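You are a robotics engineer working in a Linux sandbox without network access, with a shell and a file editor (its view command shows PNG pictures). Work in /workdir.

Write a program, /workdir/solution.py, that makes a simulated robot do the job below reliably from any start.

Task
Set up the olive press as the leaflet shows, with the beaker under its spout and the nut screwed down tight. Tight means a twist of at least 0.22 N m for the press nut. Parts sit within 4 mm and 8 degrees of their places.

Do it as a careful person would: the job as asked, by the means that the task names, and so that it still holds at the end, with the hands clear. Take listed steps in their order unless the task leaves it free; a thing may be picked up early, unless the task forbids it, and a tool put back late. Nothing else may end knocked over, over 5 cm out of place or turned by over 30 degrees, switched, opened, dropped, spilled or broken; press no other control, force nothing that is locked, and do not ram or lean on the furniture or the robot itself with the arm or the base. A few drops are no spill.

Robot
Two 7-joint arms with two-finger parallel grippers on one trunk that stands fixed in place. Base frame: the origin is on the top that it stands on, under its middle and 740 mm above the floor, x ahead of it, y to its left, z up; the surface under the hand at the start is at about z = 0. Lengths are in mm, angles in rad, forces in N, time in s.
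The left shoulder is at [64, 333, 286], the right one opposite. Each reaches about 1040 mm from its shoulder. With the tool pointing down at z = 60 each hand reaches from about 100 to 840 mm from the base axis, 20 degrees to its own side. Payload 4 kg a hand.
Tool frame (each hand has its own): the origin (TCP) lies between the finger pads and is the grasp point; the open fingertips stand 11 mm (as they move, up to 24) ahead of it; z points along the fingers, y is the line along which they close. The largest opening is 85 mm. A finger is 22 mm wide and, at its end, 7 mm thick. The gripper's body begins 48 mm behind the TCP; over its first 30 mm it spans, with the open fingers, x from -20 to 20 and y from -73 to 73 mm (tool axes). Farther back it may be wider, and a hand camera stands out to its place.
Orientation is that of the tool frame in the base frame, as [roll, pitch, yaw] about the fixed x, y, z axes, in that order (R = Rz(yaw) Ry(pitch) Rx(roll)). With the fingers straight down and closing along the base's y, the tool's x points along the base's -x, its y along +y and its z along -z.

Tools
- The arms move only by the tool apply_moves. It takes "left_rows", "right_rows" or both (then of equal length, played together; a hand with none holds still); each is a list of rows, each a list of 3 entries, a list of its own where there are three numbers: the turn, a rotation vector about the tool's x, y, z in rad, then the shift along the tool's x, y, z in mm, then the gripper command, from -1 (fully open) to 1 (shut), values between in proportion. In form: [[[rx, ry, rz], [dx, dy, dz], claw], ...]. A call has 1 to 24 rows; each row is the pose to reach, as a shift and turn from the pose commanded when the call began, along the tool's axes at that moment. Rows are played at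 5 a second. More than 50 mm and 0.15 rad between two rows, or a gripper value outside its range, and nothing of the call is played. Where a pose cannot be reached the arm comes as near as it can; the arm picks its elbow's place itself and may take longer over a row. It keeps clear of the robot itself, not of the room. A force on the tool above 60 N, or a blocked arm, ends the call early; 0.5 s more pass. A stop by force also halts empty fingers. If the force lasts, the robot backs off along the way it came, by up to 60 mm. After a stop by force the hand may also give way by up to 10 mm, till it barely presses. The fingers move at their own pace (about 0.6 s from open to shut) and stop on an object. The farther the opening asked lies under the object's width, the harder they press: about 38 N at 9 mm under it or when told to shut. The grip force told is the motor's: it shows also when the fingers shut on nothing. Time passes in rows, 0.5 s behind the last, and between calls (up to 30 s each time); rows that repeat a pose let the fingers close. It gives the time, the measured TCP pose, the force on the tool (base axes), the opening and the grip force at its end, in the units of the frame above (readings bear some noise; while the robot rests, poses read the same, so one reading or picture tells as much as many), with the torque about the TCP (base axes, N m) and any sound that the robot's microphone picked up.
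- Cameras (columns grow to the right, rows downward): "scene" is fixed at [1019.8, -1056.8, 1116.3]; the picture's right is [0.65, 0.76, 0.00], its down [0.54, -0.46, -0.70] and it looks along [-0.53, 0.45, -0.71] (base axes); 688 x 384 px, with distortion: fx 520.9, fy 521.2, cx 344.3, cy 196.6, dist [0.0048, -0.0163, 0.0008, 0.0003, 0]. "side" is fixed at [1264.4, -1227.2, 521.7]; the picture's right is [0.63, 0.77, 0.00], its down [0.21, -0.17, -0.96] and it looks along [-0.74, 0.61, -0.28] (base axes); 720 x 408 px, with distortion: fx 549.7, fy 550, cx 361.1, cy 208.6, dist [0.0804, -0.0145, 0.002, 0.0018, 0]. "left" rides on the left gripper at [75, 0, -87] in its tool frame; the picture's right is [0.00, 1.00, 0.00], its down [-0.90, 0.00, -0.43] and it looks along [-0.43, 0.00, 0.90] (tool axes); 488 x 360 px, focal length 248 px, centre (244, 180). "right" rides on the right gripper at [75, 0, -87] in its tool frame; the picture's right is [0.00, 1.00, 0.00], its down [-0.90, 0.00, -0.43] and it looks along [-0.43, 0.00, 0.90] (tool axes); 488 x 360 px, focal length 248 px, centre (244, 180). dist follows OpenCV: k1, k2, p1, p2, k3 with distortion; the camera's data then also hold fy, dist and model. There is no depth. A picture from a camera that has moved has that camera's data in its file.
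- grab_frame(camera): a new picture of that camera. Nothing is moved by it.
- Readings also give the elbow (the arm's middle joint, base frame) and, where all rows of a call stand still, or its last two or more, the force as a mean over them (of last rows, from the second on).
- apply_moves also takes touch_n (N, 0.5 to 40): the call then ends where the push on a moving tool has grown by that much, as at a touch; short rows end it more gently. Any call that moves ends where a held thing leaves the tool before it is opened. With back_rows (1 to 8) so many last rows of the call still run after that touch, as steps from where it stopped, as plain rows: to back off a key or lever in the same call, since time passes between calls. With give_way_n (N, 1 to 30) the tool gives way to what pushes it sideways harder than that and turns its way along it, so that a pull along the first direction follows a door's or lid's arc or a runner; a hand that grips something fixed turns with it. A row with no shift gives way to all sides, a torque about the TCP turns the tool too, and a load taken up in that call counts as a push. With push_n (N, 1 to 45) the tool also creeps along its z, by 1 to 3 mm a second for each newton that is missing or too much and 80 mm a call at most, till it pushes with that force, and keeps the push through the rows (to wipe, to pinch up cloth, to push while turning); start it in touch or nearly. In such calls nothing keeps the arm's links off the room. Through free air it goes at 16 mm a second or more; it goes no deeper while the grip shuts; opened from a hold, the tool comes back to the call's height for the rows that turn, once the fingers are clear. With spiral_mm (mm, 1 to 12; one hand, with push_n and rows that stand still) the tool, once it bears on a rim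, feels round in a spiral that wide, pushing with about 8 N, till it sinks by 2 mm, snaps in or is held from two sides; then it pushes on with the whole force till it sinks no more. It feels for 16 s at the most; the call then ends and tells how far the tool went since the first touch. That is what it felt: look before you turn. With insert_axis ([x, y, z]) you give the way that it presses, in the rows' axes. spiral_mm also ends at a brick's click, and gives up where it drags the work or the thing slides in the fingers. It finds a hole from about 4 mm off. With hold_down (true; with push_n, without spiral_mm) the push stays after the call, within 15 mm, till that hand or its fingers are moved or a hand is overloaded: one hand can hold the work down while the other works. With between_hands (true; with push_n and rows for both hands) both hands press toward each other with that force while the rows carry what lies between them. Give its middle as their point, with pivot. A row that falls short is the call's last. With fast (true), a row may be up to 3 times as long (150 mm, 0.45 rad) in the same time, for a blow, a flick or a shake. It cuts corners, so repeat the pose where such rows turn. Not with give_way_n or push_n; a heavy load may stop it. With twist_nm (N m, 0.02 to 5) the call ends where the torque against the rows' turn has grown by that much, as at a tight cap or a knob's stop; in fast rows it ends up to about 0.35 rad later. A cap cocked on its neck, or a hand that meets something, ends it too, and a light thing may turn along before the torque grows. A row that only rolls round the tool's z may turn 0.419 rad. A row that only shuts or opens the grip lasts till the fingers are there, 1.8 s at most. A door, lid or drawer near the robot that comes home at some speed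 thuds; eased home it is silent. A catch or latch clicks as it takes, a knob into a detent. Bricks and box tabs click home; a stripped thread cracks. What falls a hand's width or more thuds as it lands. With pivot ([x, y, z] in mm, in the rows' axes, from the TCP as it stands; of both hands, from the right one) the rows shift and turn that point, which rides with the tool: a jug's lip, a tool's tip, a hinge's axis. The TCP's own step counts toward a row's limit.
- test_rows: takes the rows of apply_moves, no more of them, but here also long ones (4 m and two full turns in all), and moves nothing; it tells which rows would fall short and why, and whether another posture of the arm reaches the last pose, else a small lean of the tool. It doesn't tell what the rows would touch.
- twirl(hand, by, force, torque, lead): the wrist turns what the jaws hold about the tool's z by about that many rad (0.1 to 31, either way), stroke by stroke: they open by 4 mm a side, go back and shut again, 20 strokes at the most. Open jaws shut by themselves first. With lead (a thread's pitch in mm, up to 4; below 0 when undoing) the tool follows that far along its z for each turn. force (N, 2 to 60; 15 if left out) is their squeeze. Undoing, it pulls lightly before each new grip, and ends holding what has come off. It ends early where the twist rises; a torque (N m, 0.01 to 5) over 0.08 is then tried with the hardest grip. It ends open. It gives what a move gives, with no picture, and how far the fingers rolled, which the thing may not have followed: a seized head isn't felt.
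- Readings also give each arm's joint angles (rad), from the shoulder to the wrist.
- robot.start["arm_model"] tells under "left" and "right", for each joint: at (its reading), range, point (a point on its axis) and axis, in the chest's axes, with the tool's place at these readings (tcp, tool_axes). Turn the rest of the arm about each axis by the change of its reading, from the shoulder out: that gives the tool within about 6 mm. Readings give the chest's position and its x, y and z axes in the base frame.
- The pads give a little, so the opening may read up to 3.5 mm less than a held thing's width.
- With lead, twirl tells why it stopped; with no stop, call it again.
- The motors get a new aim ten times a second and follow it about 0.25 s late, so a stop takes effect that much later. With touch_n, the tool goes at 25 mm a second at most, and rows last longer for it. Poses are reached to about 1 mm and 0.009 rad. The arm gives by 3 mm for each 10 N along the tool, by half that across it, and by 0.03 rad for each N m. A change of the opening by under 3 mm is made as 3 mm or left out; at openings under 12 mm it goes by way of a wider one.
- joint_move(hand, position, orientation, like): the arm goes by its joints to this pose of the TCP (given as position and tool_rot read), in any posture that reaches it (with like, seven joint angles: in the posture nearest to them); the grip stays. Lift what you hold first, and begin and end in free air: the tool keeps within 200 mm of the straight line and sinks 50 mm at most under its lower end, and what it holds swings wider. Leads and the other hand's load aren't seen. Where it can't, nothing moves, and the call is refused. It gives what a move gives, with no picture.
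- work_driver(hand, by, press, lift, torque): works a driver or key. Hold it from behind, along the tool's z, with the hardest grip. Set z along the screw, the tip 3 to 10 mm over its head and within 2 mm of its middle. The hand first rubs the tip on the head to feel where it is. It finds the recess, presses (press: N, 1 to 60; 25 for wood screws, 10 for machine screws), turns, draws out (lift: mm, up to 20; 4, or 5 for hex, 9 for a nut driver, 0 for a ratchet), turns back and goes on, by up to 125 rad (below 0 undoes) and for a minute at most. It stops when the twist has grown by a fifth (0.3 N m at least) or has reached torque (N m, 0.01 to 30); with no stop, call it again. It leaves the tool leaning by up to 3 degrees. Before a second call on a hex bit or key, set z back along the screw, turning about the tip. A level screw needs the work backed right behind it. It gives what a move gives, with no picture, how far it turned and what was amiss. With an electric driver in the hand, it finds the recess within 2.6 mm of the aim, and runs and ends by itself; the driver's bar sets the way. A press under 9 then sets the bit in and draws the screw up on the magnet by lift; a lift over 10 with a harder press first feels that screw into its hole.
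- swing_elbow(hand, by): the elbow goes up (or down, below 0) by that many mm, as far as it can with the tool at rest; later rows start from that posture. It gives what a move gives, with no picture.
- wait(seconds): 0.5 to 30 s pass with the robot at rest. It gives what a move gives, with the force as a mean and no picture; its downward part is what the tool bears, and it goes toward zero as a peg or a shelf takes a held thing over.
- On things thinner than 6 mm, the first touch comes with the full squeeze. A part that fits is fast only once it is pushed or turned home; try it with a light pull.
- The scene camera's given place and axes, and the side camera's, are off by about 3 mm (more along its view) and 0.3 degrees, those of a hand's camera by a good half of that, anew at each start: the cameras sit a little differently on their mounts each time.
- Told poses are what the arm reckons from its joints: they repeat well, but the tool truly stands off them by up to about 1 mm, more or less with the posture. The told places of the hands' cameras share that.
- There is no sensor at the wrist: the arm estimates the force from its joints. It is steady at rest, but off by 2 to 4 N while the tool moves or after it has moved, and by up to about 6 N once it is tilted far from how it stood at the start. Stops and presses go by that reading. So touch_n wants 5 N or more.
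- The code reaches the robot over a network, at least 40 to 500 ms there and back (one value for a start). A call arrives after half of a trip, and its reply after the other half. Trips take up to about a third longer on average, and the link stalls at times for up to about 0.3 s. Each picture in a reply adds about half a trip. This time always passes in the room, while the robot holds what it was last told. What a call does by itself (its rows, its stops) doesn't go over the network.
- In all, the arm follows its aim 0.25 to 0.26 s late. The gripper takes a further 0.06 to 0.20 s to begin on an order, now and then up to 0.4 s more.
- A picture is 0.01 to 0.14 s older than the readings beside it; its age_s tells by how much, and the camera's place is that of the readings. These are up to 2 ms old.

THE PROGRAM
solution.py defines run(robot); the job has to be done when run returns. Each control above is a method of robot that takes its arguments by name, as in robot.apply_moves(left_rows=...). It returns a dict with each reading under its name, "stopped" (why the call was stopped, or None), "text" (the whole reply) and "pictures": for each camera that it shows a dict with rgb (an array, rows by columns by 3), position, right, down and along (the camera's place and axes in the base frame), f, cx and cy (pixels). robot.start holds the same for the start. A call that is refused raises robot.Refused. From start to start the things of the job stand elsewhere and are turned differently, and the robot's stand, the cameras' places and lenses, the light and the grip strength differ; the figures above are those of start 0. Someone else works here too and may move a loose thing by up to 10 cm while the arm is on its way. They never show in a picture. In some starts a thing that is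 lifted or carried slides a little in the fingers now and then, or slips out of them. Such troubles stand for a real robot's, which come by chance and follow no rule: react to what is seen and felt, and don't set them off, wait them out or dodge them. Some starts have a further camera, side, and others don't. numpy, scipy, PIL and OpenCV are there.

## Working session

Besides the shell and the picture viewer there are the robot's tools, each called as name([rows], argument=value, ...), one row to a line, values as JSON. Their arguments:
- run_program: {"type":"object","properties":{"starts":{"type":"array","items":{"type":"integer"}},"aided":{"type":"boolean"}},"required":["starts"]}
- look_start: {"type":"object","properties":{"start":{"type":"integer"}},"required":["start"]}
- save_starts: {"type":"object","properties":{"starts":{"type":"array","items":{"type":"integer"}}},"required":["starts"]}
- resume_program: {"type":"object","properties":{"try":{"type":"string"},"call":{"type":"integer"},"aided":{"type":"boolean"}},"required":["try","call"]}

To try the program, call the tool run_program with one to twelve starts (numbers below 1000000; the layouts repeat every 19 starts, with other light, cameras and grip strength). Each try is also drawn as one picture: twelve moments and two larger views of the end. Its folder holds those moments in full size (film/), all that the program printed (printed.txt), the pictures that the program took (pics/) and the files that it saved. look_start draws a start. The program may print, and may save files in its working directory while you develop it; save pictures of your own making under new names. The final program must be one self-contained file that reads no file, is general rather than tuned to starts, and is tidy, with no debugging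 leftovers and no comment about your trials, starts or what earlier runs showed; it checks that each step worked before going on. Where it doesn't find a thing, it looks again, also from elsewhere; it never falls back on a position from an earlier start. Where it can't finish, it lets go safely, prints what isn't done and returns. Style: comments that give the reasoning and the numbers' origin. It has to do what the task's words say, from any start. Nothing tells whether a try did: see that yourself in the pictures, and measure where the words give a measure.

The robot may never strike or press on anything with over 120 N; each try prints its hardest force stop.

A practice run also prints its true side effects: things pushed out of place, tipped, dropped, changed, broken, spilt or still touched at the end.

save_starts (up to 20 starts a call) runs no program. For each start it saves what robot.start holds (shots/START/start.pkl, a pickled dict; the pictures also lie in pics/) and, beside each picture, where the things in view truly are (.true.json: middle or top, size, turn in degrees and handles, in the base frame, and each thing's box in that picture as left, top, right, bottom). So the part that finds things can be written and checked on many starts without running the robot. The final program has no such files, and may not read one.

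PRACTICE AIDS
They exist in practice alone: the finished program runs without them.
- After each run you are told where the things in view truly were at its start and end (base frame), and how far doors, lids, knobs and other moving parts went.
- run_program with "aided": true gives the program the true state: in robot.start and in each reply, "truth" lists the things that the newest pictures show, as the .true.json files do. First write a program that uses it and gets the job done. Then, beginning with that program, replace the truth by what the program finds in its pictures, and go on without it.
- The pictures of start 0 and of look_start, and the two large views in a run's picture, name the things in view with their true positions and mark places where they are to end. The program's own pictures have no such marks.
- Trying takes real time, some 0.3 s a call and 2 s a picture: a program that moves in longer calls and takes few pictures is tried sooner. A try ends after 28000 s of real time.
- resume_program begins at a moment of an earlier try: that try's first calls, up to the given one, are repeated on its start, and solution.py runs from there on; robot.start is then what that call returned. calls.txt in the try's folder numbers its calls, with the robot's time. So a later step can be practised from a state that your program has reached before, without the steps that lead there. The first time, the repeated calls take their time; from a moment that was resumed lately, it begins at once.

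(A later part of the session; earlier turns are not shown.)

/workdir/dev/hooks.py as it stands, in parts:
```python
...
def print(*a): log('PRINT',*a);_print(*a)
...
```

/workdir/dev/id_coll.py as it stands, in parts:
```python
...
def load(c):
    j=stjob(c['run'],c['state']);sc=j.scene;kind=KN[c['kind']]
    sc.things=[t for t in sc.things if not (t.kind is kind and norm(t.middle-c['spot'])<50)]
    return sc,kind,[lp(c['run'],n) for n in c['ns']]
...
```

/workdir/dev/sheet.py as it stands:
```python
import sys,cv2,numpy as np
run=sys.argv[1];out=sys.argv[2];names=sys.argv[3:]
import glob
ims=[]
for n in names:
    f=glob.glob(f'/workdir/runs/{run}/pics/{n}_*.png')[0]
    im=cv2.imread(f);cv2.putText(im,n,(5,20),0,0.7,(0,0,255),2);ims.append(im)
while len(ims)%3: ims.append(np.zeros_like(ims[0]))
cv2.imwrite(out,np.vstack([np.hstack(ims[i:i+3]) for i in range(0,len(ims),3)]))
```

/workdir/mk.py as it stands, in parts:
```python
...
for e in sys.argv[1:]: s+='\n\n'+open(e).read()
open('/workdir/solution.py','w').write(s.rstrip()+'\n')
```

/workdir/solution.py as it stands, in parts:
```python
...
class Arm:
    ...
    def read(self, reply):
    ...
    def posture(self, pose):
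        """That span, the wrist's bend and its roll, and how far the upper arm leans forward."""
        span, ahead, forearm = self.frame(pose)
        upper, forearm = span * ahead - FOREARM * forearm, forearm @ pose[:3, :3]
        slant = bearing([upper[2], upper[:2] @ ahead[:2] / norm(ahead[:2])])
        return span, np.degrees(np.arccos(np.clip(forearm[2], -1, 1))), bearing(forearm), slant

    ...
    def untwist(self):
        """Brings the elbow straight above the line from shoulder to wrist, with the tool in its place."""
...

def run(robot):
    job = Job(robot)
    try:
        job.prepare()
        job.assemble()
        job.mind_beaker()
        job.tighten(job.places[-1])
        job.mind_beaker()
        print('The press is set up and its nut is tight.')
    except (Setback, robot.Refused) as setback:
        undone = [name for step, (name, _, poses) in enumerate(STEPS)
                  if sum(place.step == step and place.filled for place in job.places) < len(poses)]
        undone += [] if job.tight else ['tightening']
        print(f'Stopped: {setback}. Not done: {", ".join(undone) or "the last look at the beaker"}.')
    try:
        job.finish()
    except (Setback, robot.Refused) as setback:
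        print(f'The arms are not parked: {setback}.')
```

View /workdir/v/s103a.png

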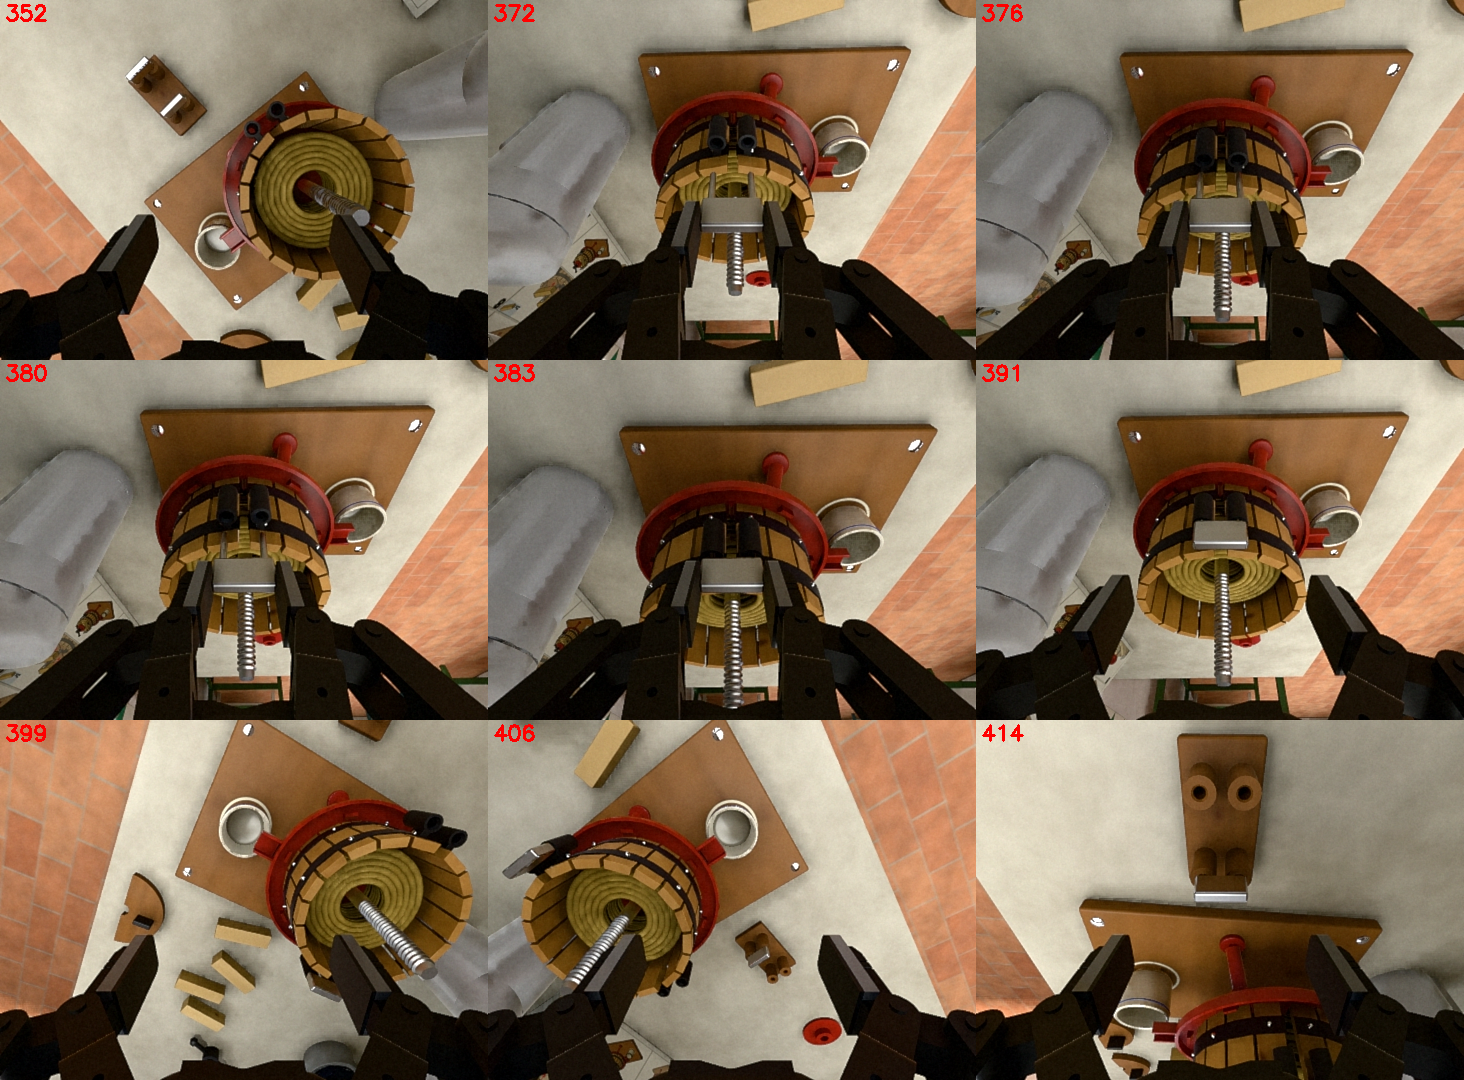

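View /workdir/v/s103b.png

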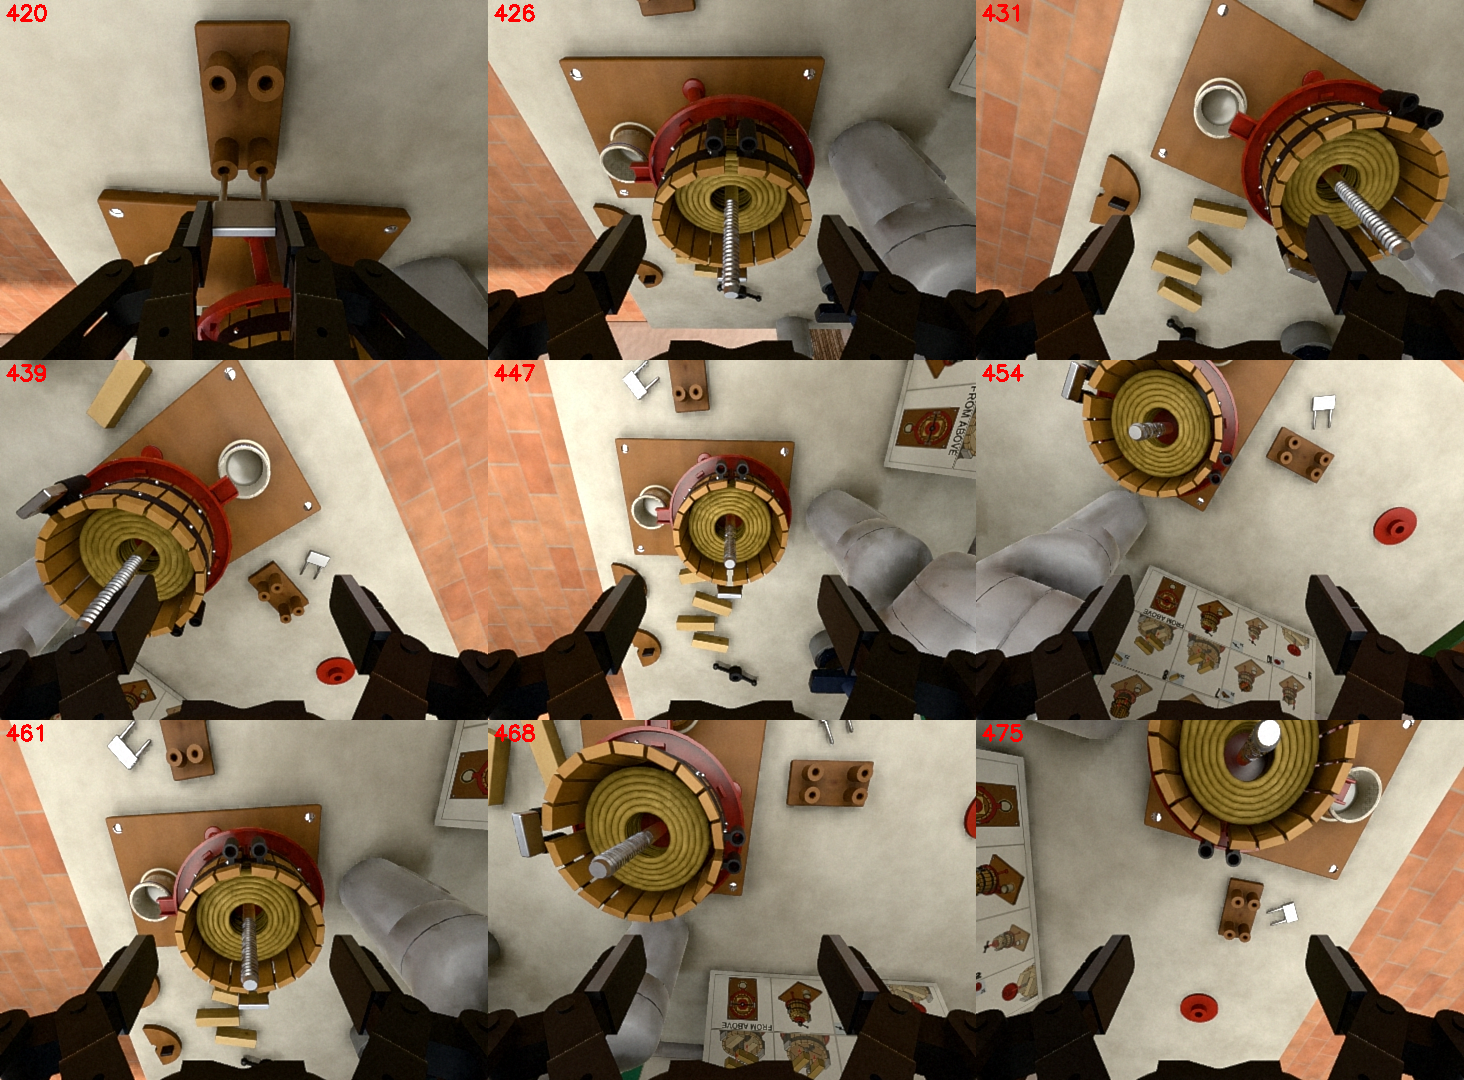

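```bash
cd /workdir; python3 dev/sheet.py 038_start103 v/s103c.png 486 492 499 510 516 523 534 550 556 562 574 581 586 589 598;  ls runs/038_start103; head -c 1500 runs/038_start103/calls.txt; grep -n -i -v "apply_moves$\|wait$\|grab_frame$\|test_rows$" runs/038_start103/calls.txt | head -60
```

```text
calls.txt
film
film.png
pics
printed.txt
solution.py
1 0.9 s apply_moves
2 2.3 s wait
3 2.6 s grab_frame
4 3.9 s apply_moves
5 5.3 s wait
6 5.6 s grab_frame
7 7.8 s apply_moves
8 9.7 s apply_moves
9 12.2 s joint_move
10 14.1 s apply_moves
11 15.9 s apply_moves
12 18.0 s apply_moves
13 18.5 s test_rows
14 20.4 s apply_moves
15 22.3 s apply_moves
16 24.1 s apply_moves
17 26.0 s apply_moves
18 27.4 s apply_moves
19 28.8 s wait
20 29.2 s grab_frame
21 31.8 s test_rows
22 33.9 s apply_moves
23 35.7 s apply_moves
24 37.6 s apply_moves
25 40.6 s joint_move
26 41.6 s apply_moves
27 43.0 s wait
28 43.4 s grab_frame
29 44.0 s test_rows
30 45.9 s apply_moves
31 48.0 s apply_moves
32 49.9 s apply_moves
33 51.3 s apply_moves
34 52.7 s wait
35 53.0 s grab_frame
36 53.7 s test_rows
37 55.6 s apply_moves
38 57.5 s apply_moves
39 60.6 s joint_move
40 62.5 s apply_moves
41 63.9 s apply_moves
42 65.3 s wait
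43 65.6 s grab_frame
44 68.3 s apply_moves
45 70.3 s apply_moves
46 72.3 s apply_moves
47 74.2 s apply_moves
48 76.9 s joint_move
49 78.5 s apply_moves
50 79.0 s test_rows
51 81.0 s apply_moves
52 82.8 s apply_moves
53 85.6 s apply_moves
54 87.9 s apply_moves
55 89.2 s wait
56 89.6 s grab_frame
57 90.5 s test_rows
58 93.5 s apply_moves
59 96.4 s apply_moves
60 99.0 s apply_moves
61 101.3 s apply_moves
62 102.7 s wait
63 103.0 s grab_frame
64 103.9 s test_rows
65 106.9 s apply_moves
66 109.6 s apply_moves
67 111.9 s joint_move
68 114.7 s apply_moves
69 117.0 s apply_moves
70 118.3 s wait
71 118.7 s grab_frame
72 120.0 s test_rows
73 122.0 s app9:9 12.2 s joint_move
25:25 40.6 s joint_move
39:39 60.6 s joint_move
48:48 76.9 s joint_move
67:67 111.9 s joint_move
92:92 149.8 s joint_move
205:205 377.1 s joint_move
244:244 445.5 s joint_move
281:281 525.7 s joint_move
293:293 557.0 s joint_move
323:323 617.6 s joint_move
423:423 765.9 s joint_move
446:446 819.9 s joint_move
455:455 841.7 s joint_move
470:470 864.5 s joint_move
477:477 895.0 s joint_move
485:485 918.5 s joint_move
487:487 923.1 s joint_move
493:493 935.4 s joint_move
516:516 985.6 s joint_move
547:547 1050.2 s joint_move
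576:576 1099.0 s joint_move
583:583 1133.3 s joint_move
598:598 1158.9 s joint_move
621:621 1200.8 s joint_move
628:628 1222.0 s joint_move
632:632 1230.1 s joint_move
641:641 1245.6 s joint_move
652:652 1270.1 s joint_move
655:655 1276.5 s joint_move
707:707 1372.4 s joint_move
723:723 1403.6 s joint_move
820:820 1574.9 s joint_move
828:828 1594.2 s joint_move
842:842 1614.6 s joint_move
858:858 1645.9 s joint_move
869:869 1670.0 s joint_move
871:871 1675.5 s joint_move
875:875 1683.4 s joint_move
923:923 1772.0 s joint_move
934:934 1788.1 s joint_move
944:944 1812.5 s joint_move
958:958 1832.7 s joint_move
967:967 1854.4 s joint_move
978:978 1874.1 s joint_move
986:986 1886.8 s joint_move
991:991 1899.2 s joint_move
993:993 1904.4 s joint_move
995:995 1909.0 s joint_move
1007:1007 1927.1 s joint_move
1070:1070 2040.7 s joint_move
1091:1091 2076.8 s joint_move
1111:1111 2112.0 s joint_move
1119:1119 2131.7 s joint_move
1152:1152 2180.9 s joint_move
1169:1169 2224.1 s joint_move
1171:1171 2229.0 s joint_move
1182:1182 2244.9 s joint_move
1205:1205 2286.7 s joint_move
1213:1213 2322.8 s joint_move
```

View /workdir/v/s103c.png

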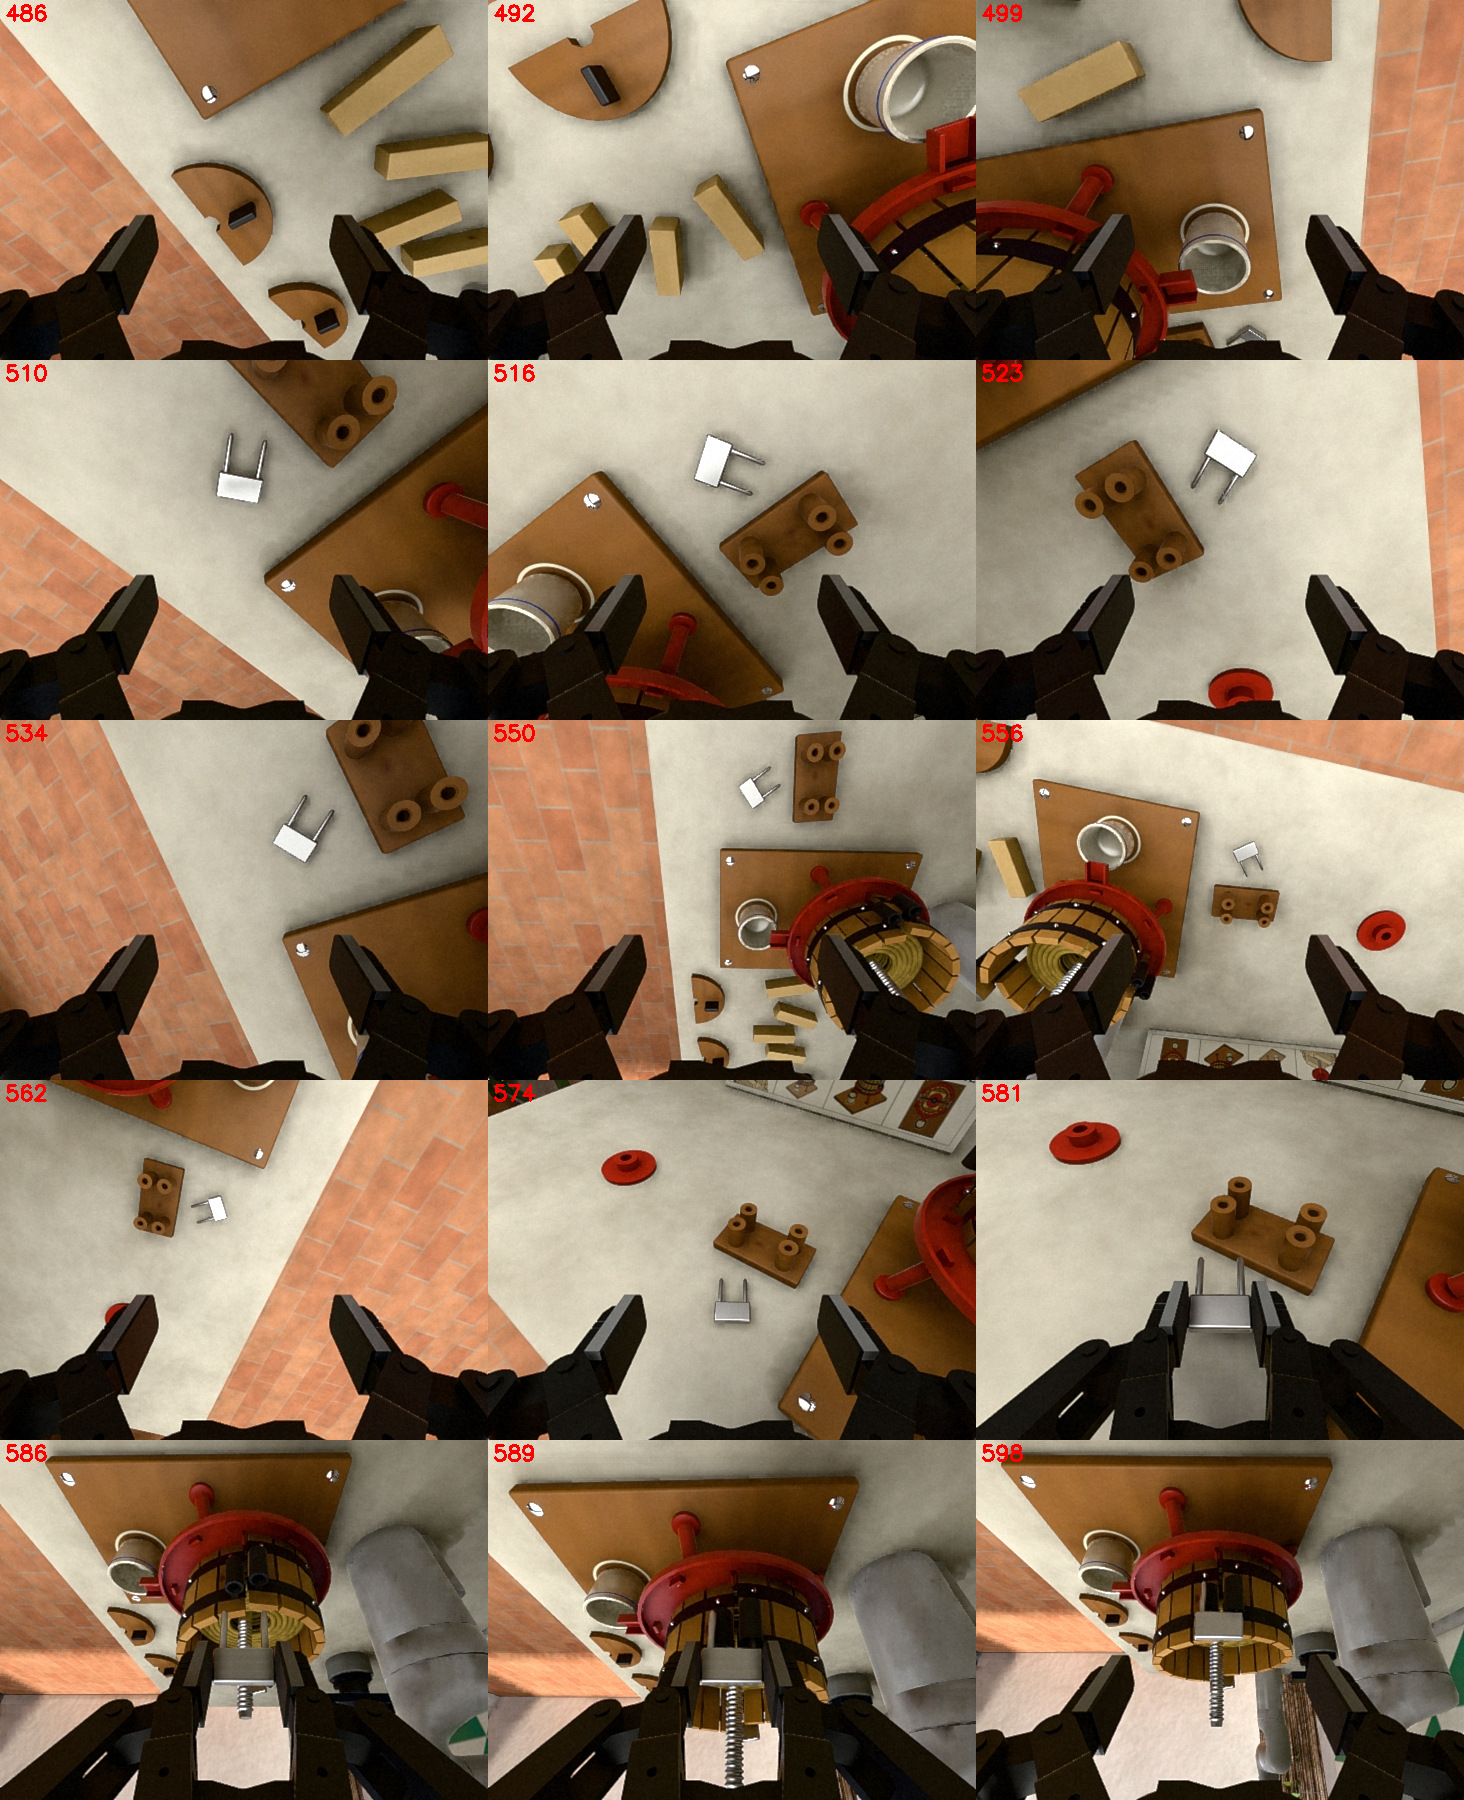

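```bash
cd /workdir; python3 - <<'E'
import glob,json,os,numpy as np
calls=[l.split() for l in open('runs/038_start103/calls.txt')]
g=[c for c in calls if c[-1]=='grab_frame']
p=sorted(glob.glob('runs/038_start103/pics/*.json'),key=lambda f:int(os.path.basename(f).split('_')[0]))
p=[f for f in p if not os.path.basename(f).startswith('000')]
print(len(g),len(p))
for c,f in zip(g,p):
    n=int(os.path.basename(f).split('_')[0])
    if 420<=n<=600:
        d=json.load(open(f));print(c[0],c[1],os.path.basename(f),np.round(d['position']),np.round(d['along'],2))
E
sed -n 466,565p runs/038_start103/calls.txt | awk '{printf "%s:%s:%s ", $1,$2,substr($4,1,5)}'; ls runs/038_start103/film
```

```text
437 437
373 693.8 420_right.json [ 315. -618.  164.] [-0.05  0.65 -0.76]
379 702.5 426_right.json [ 243. -533.  295.] [ 0.    0.66 -0.75]
384 708.3 431_right.json [ 396. -396.  334.] [-0.19  0.39 -0.9 ]
391 718.1 439_right.json [ 402. -305.  335.] [-0.24 -0.36 -0.9 ]
399 730.0 447_right.json [ 244. -483.  434.] [-0.01  0.43 -0.9 ]
406 739.8 454_right.json [ 289. -404.  435.] [-0.37 -0.22 -0.9 ]
413 749.9 461_right.json [ 240. -487.  354.] [ 0.03  0.43 -0.9 ]
419 758.1 468_right.json [ 301. -422.  354.] [-0.43 -0.05 -0.9 ]
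426 769.5 475_right.json [ 227. -374.  354.] [ 0.12 -0.42 -0.9 ]
436 804.3 486_right.json [ 381. -267.  206.] [ 0.22  0.37 -0.9 ]
442 812.5 492_right.json [ 429. -249.  205.] [-0.41  0.15 -0.9 ]
449 823.5 499_right.json [ 402. -206.  206.] [-0.07 -0.42 -0.9 ]
459 847.1 510_right.json [ 354. -558.  189.] [ 0.3   0.31 -0.9 ]
465 855.4 516_right.json [ 404. -554.  190.] [-0.36  0.23 -0.9 ]
472 866.2 523_right.json [ 390. -505.  190.] [-0.17 -0.39 -0.91]
482 906.9 534_right.json [ 362. -526.  220.] [ 0.38  0.11 -0.92]
497 940.9 550_right.json [ 415. -543.  354.] [-0.01  0.43 -0.9 ]
503 949.1 556_right.json [ 470. -474.  354.] [-0.42 -0.08 -0.91]
509 957.4 562_right.json [ 393. -431.  354.] [ 0.15 -0.4  -0.9 ]
520 992.2 574_right.json [ 460. -474.  222.] [-0.45 -0.34 -0.83]
527 1006.3 581_right.json [ 427. -497.  160.] [-0.45 -0.34 -0.83]
532 1016.3 586_right.json [ 243. -558.  263.] [ 0.01  0.82 -0.57]
535 1022.4 589_right.json [ 241. -557.  212.] [ 0.03  0.82 -0.57]
543 1041.1 598_right.json [ 244. -592.  221.] [-0.01  0.91 -0.42]
466:856.1:test_ 467:858.2:apply 468:860.1:apply 469:861.9:apply 470:864.5:joint 471:865.8:wait 472:866.2:grab_ 473:877.1:test_ 474:881.9:apply 475:884.7:apply 476:887.7:apply 477:895.0:joint 478:899.5:apply 479:904.1:apply 480:905.2:apply 481:906.5:wait 482:906.9:grab_ 483:910.3:test_ 484:915.3:apply 485:918.5:joint 486:920.4:apply 487:923.1:joint 488:925.3:apply 489:927.2:apply 490:929.0:apply 491:930.9:apply 492:932.9:apply 493:935.4:joint 494:937.3:apply 495:939.1:apply 496:940.5:wait 497:940.9:grab_ 498:941.6:test_ 499:943.7:apply 500:945.5:apply 501:947.4:apply 502:948.8:wait 503:949.1:grab_ 504:949.9:test_ 505:952.0:apply 506:953.8:apply 507:955.7:apply 508:957.0:wait 509:957.4:grab_ 510:960.8:test_ 511:965.7:apply 512:968.6:apply 513:971.4:apply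 514:974.4:apply 515:977.2:apply 516:985.6:joint 517:988.4:apply 518:990.5:apply 519:991.9:wait 520:992.2:grab_ 521:993.9:apply 522:999.5:apply 523:1000.8:apply 524:1002.2:apply 525:1004.6:apply 526:1005.9:wait 527:1006.3:grab_ 528:1009.7:apply 529:1012.6:apply 530:1014.6:apply 531:1016.0:wait 532:1016.3:grab_ 533:1020.7:apply 534:1022.0:wait 535:1022.4:grab_ 536:1028.5:apply 537:1032.4:apply 538:1033.8:apply 539:1036.7:apply 540:1037.8:apply 541:1039.4:apply 542:1040.8:wait 543:1041.1:grab_ 544:1041.9:test_ 545:1044.6:apply 546:1046.9:apply 547:1050.2:joint 548:1051.6:wait 549:1052.0:grab_ 550:1052.7:test_ 551:1055.0:apply 552:1056.8:apply 553:1058.7:apply 554:1060.1:apply 555:1061.5:wait 556:1061.8:grab_ 557:1068.6:test_ 558:1070.8:apply 559:1072.7:apply 560:1074.7:apply 561:1076.6:apply 562:1078.4:apply 563:1079.7:apply 564:1081.0:wait 565:1081.4:grab_ 00_0s.png
01_99s.png
02_234s.png
03_577s.png
04_986s.png
05_1498s.png
06_2057s.png
07_2803s.png
08_3444s.png
09_4233s.png
10_4940s.png
11_5879s.png
```

View /workdir/runs/038_start103/film.png

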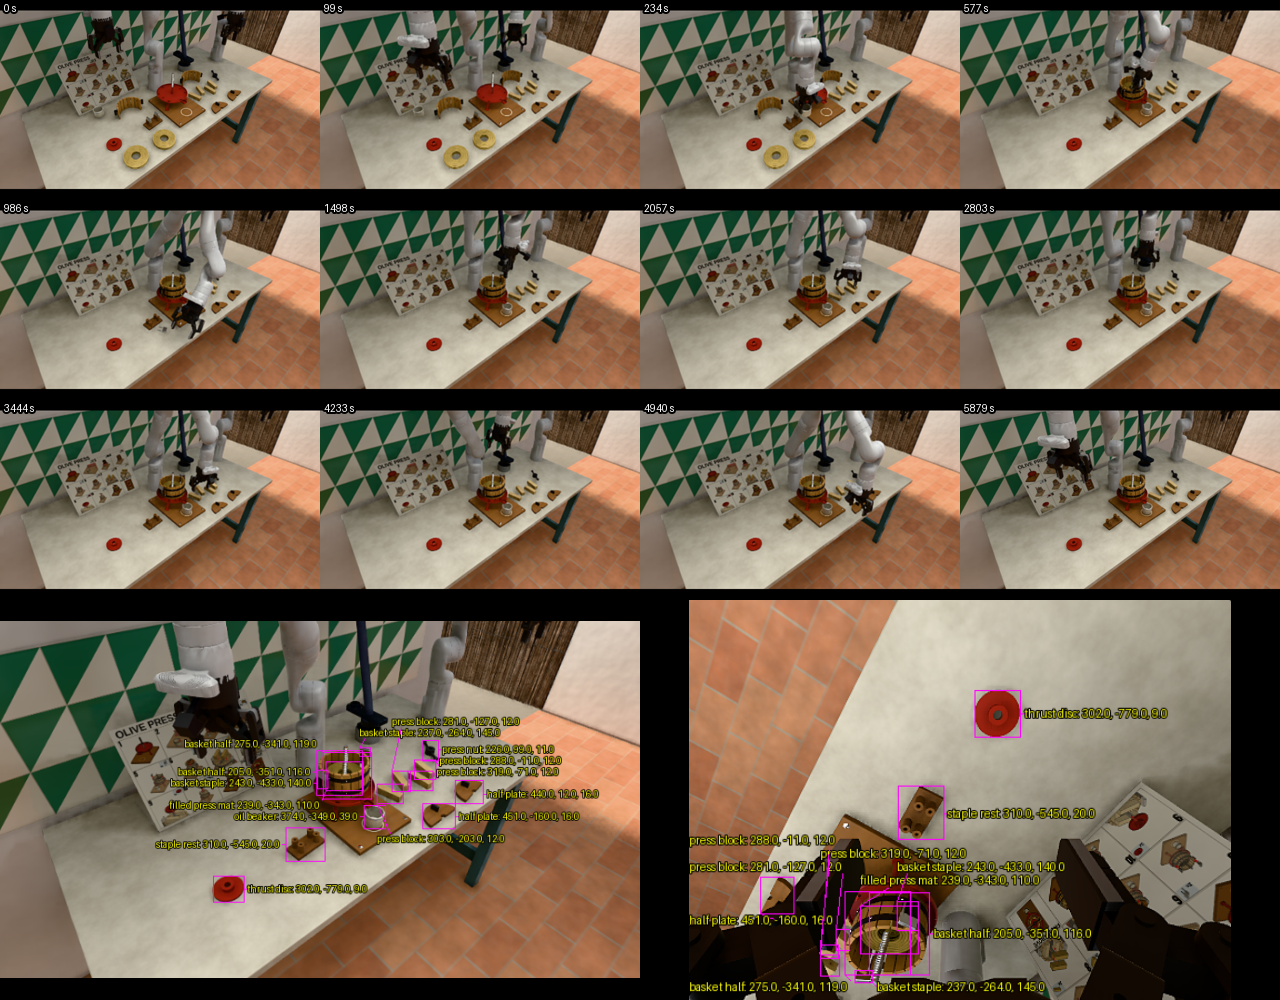

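```bash
cd /workdir; cat mk.py; python3 - <<'E'
import glob,numpy as np
out=[]
for r in sorted(glob.glob('runs/03[4-8]_start*')):
    c=[l.split() for l in open(r+'/calls.txt')]
    d=[(int(b[0]),round(float(b[1])-float(a[1]),1)) for a,b in zip(c,c[1:]) if b[-1]=='joint_move']
    print(r,len(d),[x for x in d if x[1]>3.8])
E
python3 - <<'E'
s=open('/workdir/solution_038.py').read()
s=s[:s.index('def run(robot):')]+'''
def run(robot):
    np.set_printoptions(precision=2,suppress=True,linewidth=200)
    arm=Arm(robot,'right')
    def truth(r):
        for t in r.get('truth',[]):
            if 'basket' in str(t.get('name')): print('   ',t)
    print('joints',arm.joints,'pose',arm.pose,arm.posture(arm.pose),robot.start['right_elbow'])
    truth(robot.grab_frame(camera='scene'))
    jm=robot.joint_move
    class R:
        Refused=robot.Refused
        def joint_move(self,**k):
            print(k);r=jm(**k);print(r['text']);return r
    arm.robot=R()
    arm.untwist()
    print('joints',arm.joints,'pose',arm.pose)
    truth(robot.grab_frame(camera='scene'))
    import pickle;pickle.dump({k:v for k,v in robot.start.items() if k!='pictures'},open('st.pkl','wb'))
'''
open('/workdir/solution.py','w').write(s)
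E
```

```text
import sys,glob
parts=sorted(glob.glob('/workdir/src/[a-z]_*.py'))
s=''.join(open(p).read() for p in parts)
for e in sys.argv[1:]: s+='\n\n'+open(e).read()
open('/workdir/solution.py','w').write(s.rstrip()+'\n')
runs/034_start81 24 []
runs/034_start82 25 [(711, 4.3)]
runs/034_start83 32 [(968, 4.3)]
runs/034_start84 21 []
runs/034_start85 21 []
runs/034_start86 23 []
runs/035_start83 25 [(404, 12.1)]
runs/035_start86 122 [(451, 4.0)]
runs/036_start87 27 [(751, 3.9)]
runs/036_start88 21 [(644, 4.0)]
runs/036_start89 20 []
runs/036_start90 23 [(674, 4.7)]
runs/036_start91 22 []
runs/037_start92 29 [(942, 4.4)]
runs/037_start93 51 [(326, 4.4), (1047, 4.9), (1172, 4.7)]
runs/037_start94 20 []
runs/037_start95 26 [(959, 4.9)]
runs/037_start96 26 [(298, 4.1), (372, 4.2), (754, 4.0)]
runs/037_start97 34 [(133, 4.2), (904, 4.4)]
runs/038_start100 27 []
runs/038_start101 29 [(865, 4.0)]
runs/038_start102 34 []
runs/038_start103 156 [(477, 7.3), (516, 8.4), (583, 4.2), (1492, 3.9), (1750, 7.1), (1971, 5.2), (2213, 7.1), (2432, 5.6), (2885, 5.2)]
runs/038_start98 22 []
runs/038_start99 28 []
```

resume_program(try="038_start103", call=476, aided=true)

```text
start 103: the program ran to its end; ended at 896 s after 3 calls; force stops 1, the hardest at 80 N; side effects: none; picture: runs/039_start103/film.png
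truly, at the start (base frame, mm): oil beaker middle [64.0, -743.0, 23.0], turned 88.0 degrees; filled press mat middle [439.0, -573.0, 12.0], turned 92.0 degrees; filled press mat middle [434.0, -736.0, 12.0], turned 85.0 degrees; basket half middle [142.0, -599.0, 40.0], turned 85.0 degrees; basket staple middle [313.0, -572.0, 37.0], turned 95.0 degrees; half plate middle [451.0, -160.0, 16.0], turned 91.0 degrees; basket half middle [156.0, -106.0, 40.0], turned 77.0 degrees; basket staple middle [308.0, -517.0, 37.0], turned 95.0 degrees; half plate middle [440.0, 12.0, 16.0], turned 99.0 degrees; press block middle [303.0, -203.0, 12.0], turned 102.0 degrees; press block middle [281.0, -127.0, 12.0], turned 68.0 degrees; press block middle [319.0, -71.0, 12.0], turned 90.0 degrees; press block middle [288.0, -11.0, 12.0], turned 77.0 degrees; thrust disc middle [302.0, -779.0, 9.0], turned 94.0 degrees; press nut middle [226.0, 99.0, 11.0], turned 149.0 degrees; leaflet middle [-99.0, -632.0, 133.0], turned 92.0 degrees
truly, at the end (base frame, mm): oil beaker middle [374.0, -349.0, 39.0], turned 85.0 degrees; filled press mat middle [238.0, -343.0, 110.0], turned 52.0 degrees; filled press mat middle [243.0, -344.0, 87.0], turned 26.0 degrees; basket half middle [282.0, -338.0, 119.0], turned -88.0 degrees; basket staple middle [235.0, -265.0, 148.0], turned -83.0 degrees; half plate middle [451.0, -160.0, 16.0], turned 91.0 degrees; basket half middle [204.0, -350.0, 116.0], turned 92.0 degrees; basket staple middle [379.0, -535.0, 4.0], turned -144.0 degrees; half plate middle [440.0, 12.0, 16.0], turned 99.0 degrees; press block middle [303.0, -203.0, 12.0], turned 102.0 degrees; press block middle [281.0, -127.0, 12.0], turned 68.0 degrees; press block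 middle [319.0, -71.0, 12.0], turned 90.0 degrees; press block middle [288.0, -11.0, 12.0], turned 77.0 degrees; thrust disc middle [302.0, -779.0, 9.0], turned 94.0 degrees; press nut middle [226.0, 99.0, 11.0], turned 149.0 degrees; staple rest middle [310.0, -545.0, 20.0], turned 95.0 degrees
.0, 663.2]
    {'name': 'basket half', 'centre': [282.0, -350.0, 115.0], 'size': [179.0, 69.0, 80.0], 'yaw': -90.0, 'tilt': 0, 'foot_top_z': [75.0, 155.0]}
    {'name': 'basket staple', 'centre': [244.0, -267.0, 140.0], 'size': [8.0, 34.0, 46.0], 'yaw': -91.0, 'tilt': 0, 'foot_top_z': [117.0, 163.0]}
    {'name': 'basket half', 'centre': [207.0, -350.0, 115.0], 'size': [179.0, 69.0, 80.0], 'yaw': 90.0, 'tilt': 0, 'foot_top_z': [75.0, 155.0]}
    {'name': 'basket staple', 'centre': [379.0, -535.0, 4.0], 'size': [8.0, 34.0, 46.0], 'yaw': -144.0, 'tilt': 90, 'foot_top_z': [0.0, 8.0]}
{'hand': 'right', 'position': [400.3, -537.2, 113.8], 'like': [-0.42440378185329974, 0.3644633607681674, 0.0, 2.461, 2.522582068924267, 0.27487911602891496, 2.9670597283903604], 'orientation': [-3.138, -0.5450000000000002, -0.74]}
clock: 895.5
left_position: [351.3, 329.0, 400.2]
left_tool_rot: [-3.14, 0.009, -0.003]
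left_wrist_force: [-0.4, -0.9, 0.2]
left_moment: [0.13, -0.05, -0.03]
left_gripper_width: 84.8
left_grip_force: 0.2
left_joint angles: [0.421, -0.065, 0.389, 1.618, 0.026, 1.592, -0.03]
left_elbow: [40.1, 344.8, 705.9]
right_position: [427.1, -410.2, 88.9]
right_tool_rot: [2.925, 0.284, 2.515]
right_wrist_force: [-0.9, 1.1, -1.9]
right_moment: [-0.24, -0.15, -0.22]
right_gripper_width: 85.3
right_grip_force: 0.0
right_joint angles: [-0.613, 0.433, -0.375, 2.375, 1.091, 0.045, 1.758]
right_elbow: [199.1, -435.0, 669.1]
chest position: [0.0, 0.1, 285.7]
chest axes: [[1.0, -0.0004, 0.0], [0.0004, 1.0, 0.0], [0.0, 0.0, 1.0]]
stops so far: 1, the hardest at 80 N
stopped (right hand): the force on the tool passed its limit at 80 N (the readings are from after the stop); the commanded pose is now the measured one
joints [-0.61  0.43 -0.38  2.38  1.09  0.04  1.76] pose [[  -0.78    0.52    0.35  427.1 ]
 [   0.56    0.83    0.01 -410.2 ]
 [  -0.28    0.21   -0.94   88.9 ]
 [   0.      0.      0.      1.  ]]
    {'name': 'basket half', 'centre': [282.0, -338.0, 119.0], 'size': [179.0, 69.0, 80.0], 'yaw': -88.0, 'tilt': 4, 'foot_top_z': [73.0, 165.0]}
    {'name': 'basket staple', 'centre': [235.0, -265.0, 147.0], 'size': [8.0, 34.0, 46.0], 'yaw': -83.0, 'tilt': 10, 'foot_top_z': [122.0, 173.0]}
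    {'name': 'basket half', 'centre': [203.0, -350.0, 117.0], 'size': [179.0, 69.0, 80.0], 'yaw': 92.0, 'tilt': 4, 'foot_top_z': [75.0, 159.0]}
    {'name': 'basket staple', 'centre': [379.0, -535.0, 4.0], 'size': [8.0, 34.0, 46.0], 'yaw': -144.0, 'tilt': 90, 'foot_top_z': [0.0, 8.0]}
```

```bash
cd /workdir; cp solution_038.py solution.py; cat runs/039_start103/printed.txt | head -12; ls runs/039_start103; ls dev
```

```text
joints [-0.97  0.47 -0.7   2.46 -1.11 -0.52  0.85] pose [[   0.63   -0.67    0.39  400.3 ]
 [  -0.58   -0.74   -0.35 -537.2 ]
 [   0.52   -0.     -0.86  113.8 ]
 [   0.      0.      0.      1.  ]] (np.float64(259.5678783497794), np.float64(15.749413224743684), np.float64(-161.15387624833008), np.float64(20.882212359169895)) [159.9, -488.0, 663.2]
    {'name': 'basket half', 'centre': [282.0, -350.0, 115.0], 'size': [179.0, 69.0, 80.0], 'yaw': -90.0, 'tilt': 0, 'foot_top_z': [75.0, 155.0]}
    {'name': 'basket staple', 'centre': [244.0, -267.0, 140.0], 'size': [8.0, 34.0, 46.0], 'yaw': -91.0, 'tilt': 0, 'foot_top_z': [117.0, 163.0]}
    {'name': 'basket half', 'centre': [207.0, -350.0, 115.0], 'size': [179.0, 69.0, 80.0], 'yaw': 90.0, 'tilt': 0, 'foot_top_z': [75.0, 155.0]}
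    {'name': 'basket staple', 'centre': [379.0, -535.0, 4.0], 'size': [8.0, 34.0, 46.0], 'yaw': -144.0, 'tilt': 90, 'foot_top_z': [0.0, 8.0]}
{'hand': 'right', 'position': [400.3, -537.2, 113.8], 'like': [-0.42440378185329974, 0.3644633607681674, 0.0, 2.461, 2.522582068924267, 0.27487911602891496, 2.9670597283903604], 'orientation': [-3.138, -0.5450000000000002, -0.74]}
clock: 895.5
left_position: [351.3, 329.0, 400.2]
left_tool_rot: [-3.14, 0.009, -0.003]
calls.txt
film
film.png
pics
printed.txt
solution.py
st.pkl
base0.py
bundle.pkl
bundle.py
cam.py
cases.pkl
cases.py
colst.py
colv.py
cp.py
crop.py
crops.py
det0.pkl
det8.pkl
det9.pkl
ed.py
embed.py
eng.py
fing.pkl
fing.py
fing2.py
h.py
h2.py
h3.py
hooks.py
id.pkl
idA.pkl
idB.pkl
id_cases.py
id_coll.py
id_coll2.py
leafm.py
lf.sh
lg.sh
log.txt
lp.py
ls.sh
meas.pkl
meas.py
mont.py
p7.png
p8.png
pressd.pkl
pressd.py
rect.py
res.sh
sc.pkl
sc_cases.py
sheet.py
showm.py
st.py
stats.py
t_cal.py
t_case.py
t_det.py
t_det2.py
t_e.py
t_err.py
t_ex.py
t_fs.py
t_l71.py
t_lug.py
t_m57.py
t_nut.py
t_plan.py
t_res.py
t_sc.py
t_scene.py
t_st.py
t_stp.py
t_sv.py
t_un.py
t_wall.py
t_x.py
truth.py
x_collect.py
x_crank.py
x_drop.py
x_mat.py
x_nut.py
x_run.py
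x_state.py
x_t.py
x_truth.py
zoom.py
```

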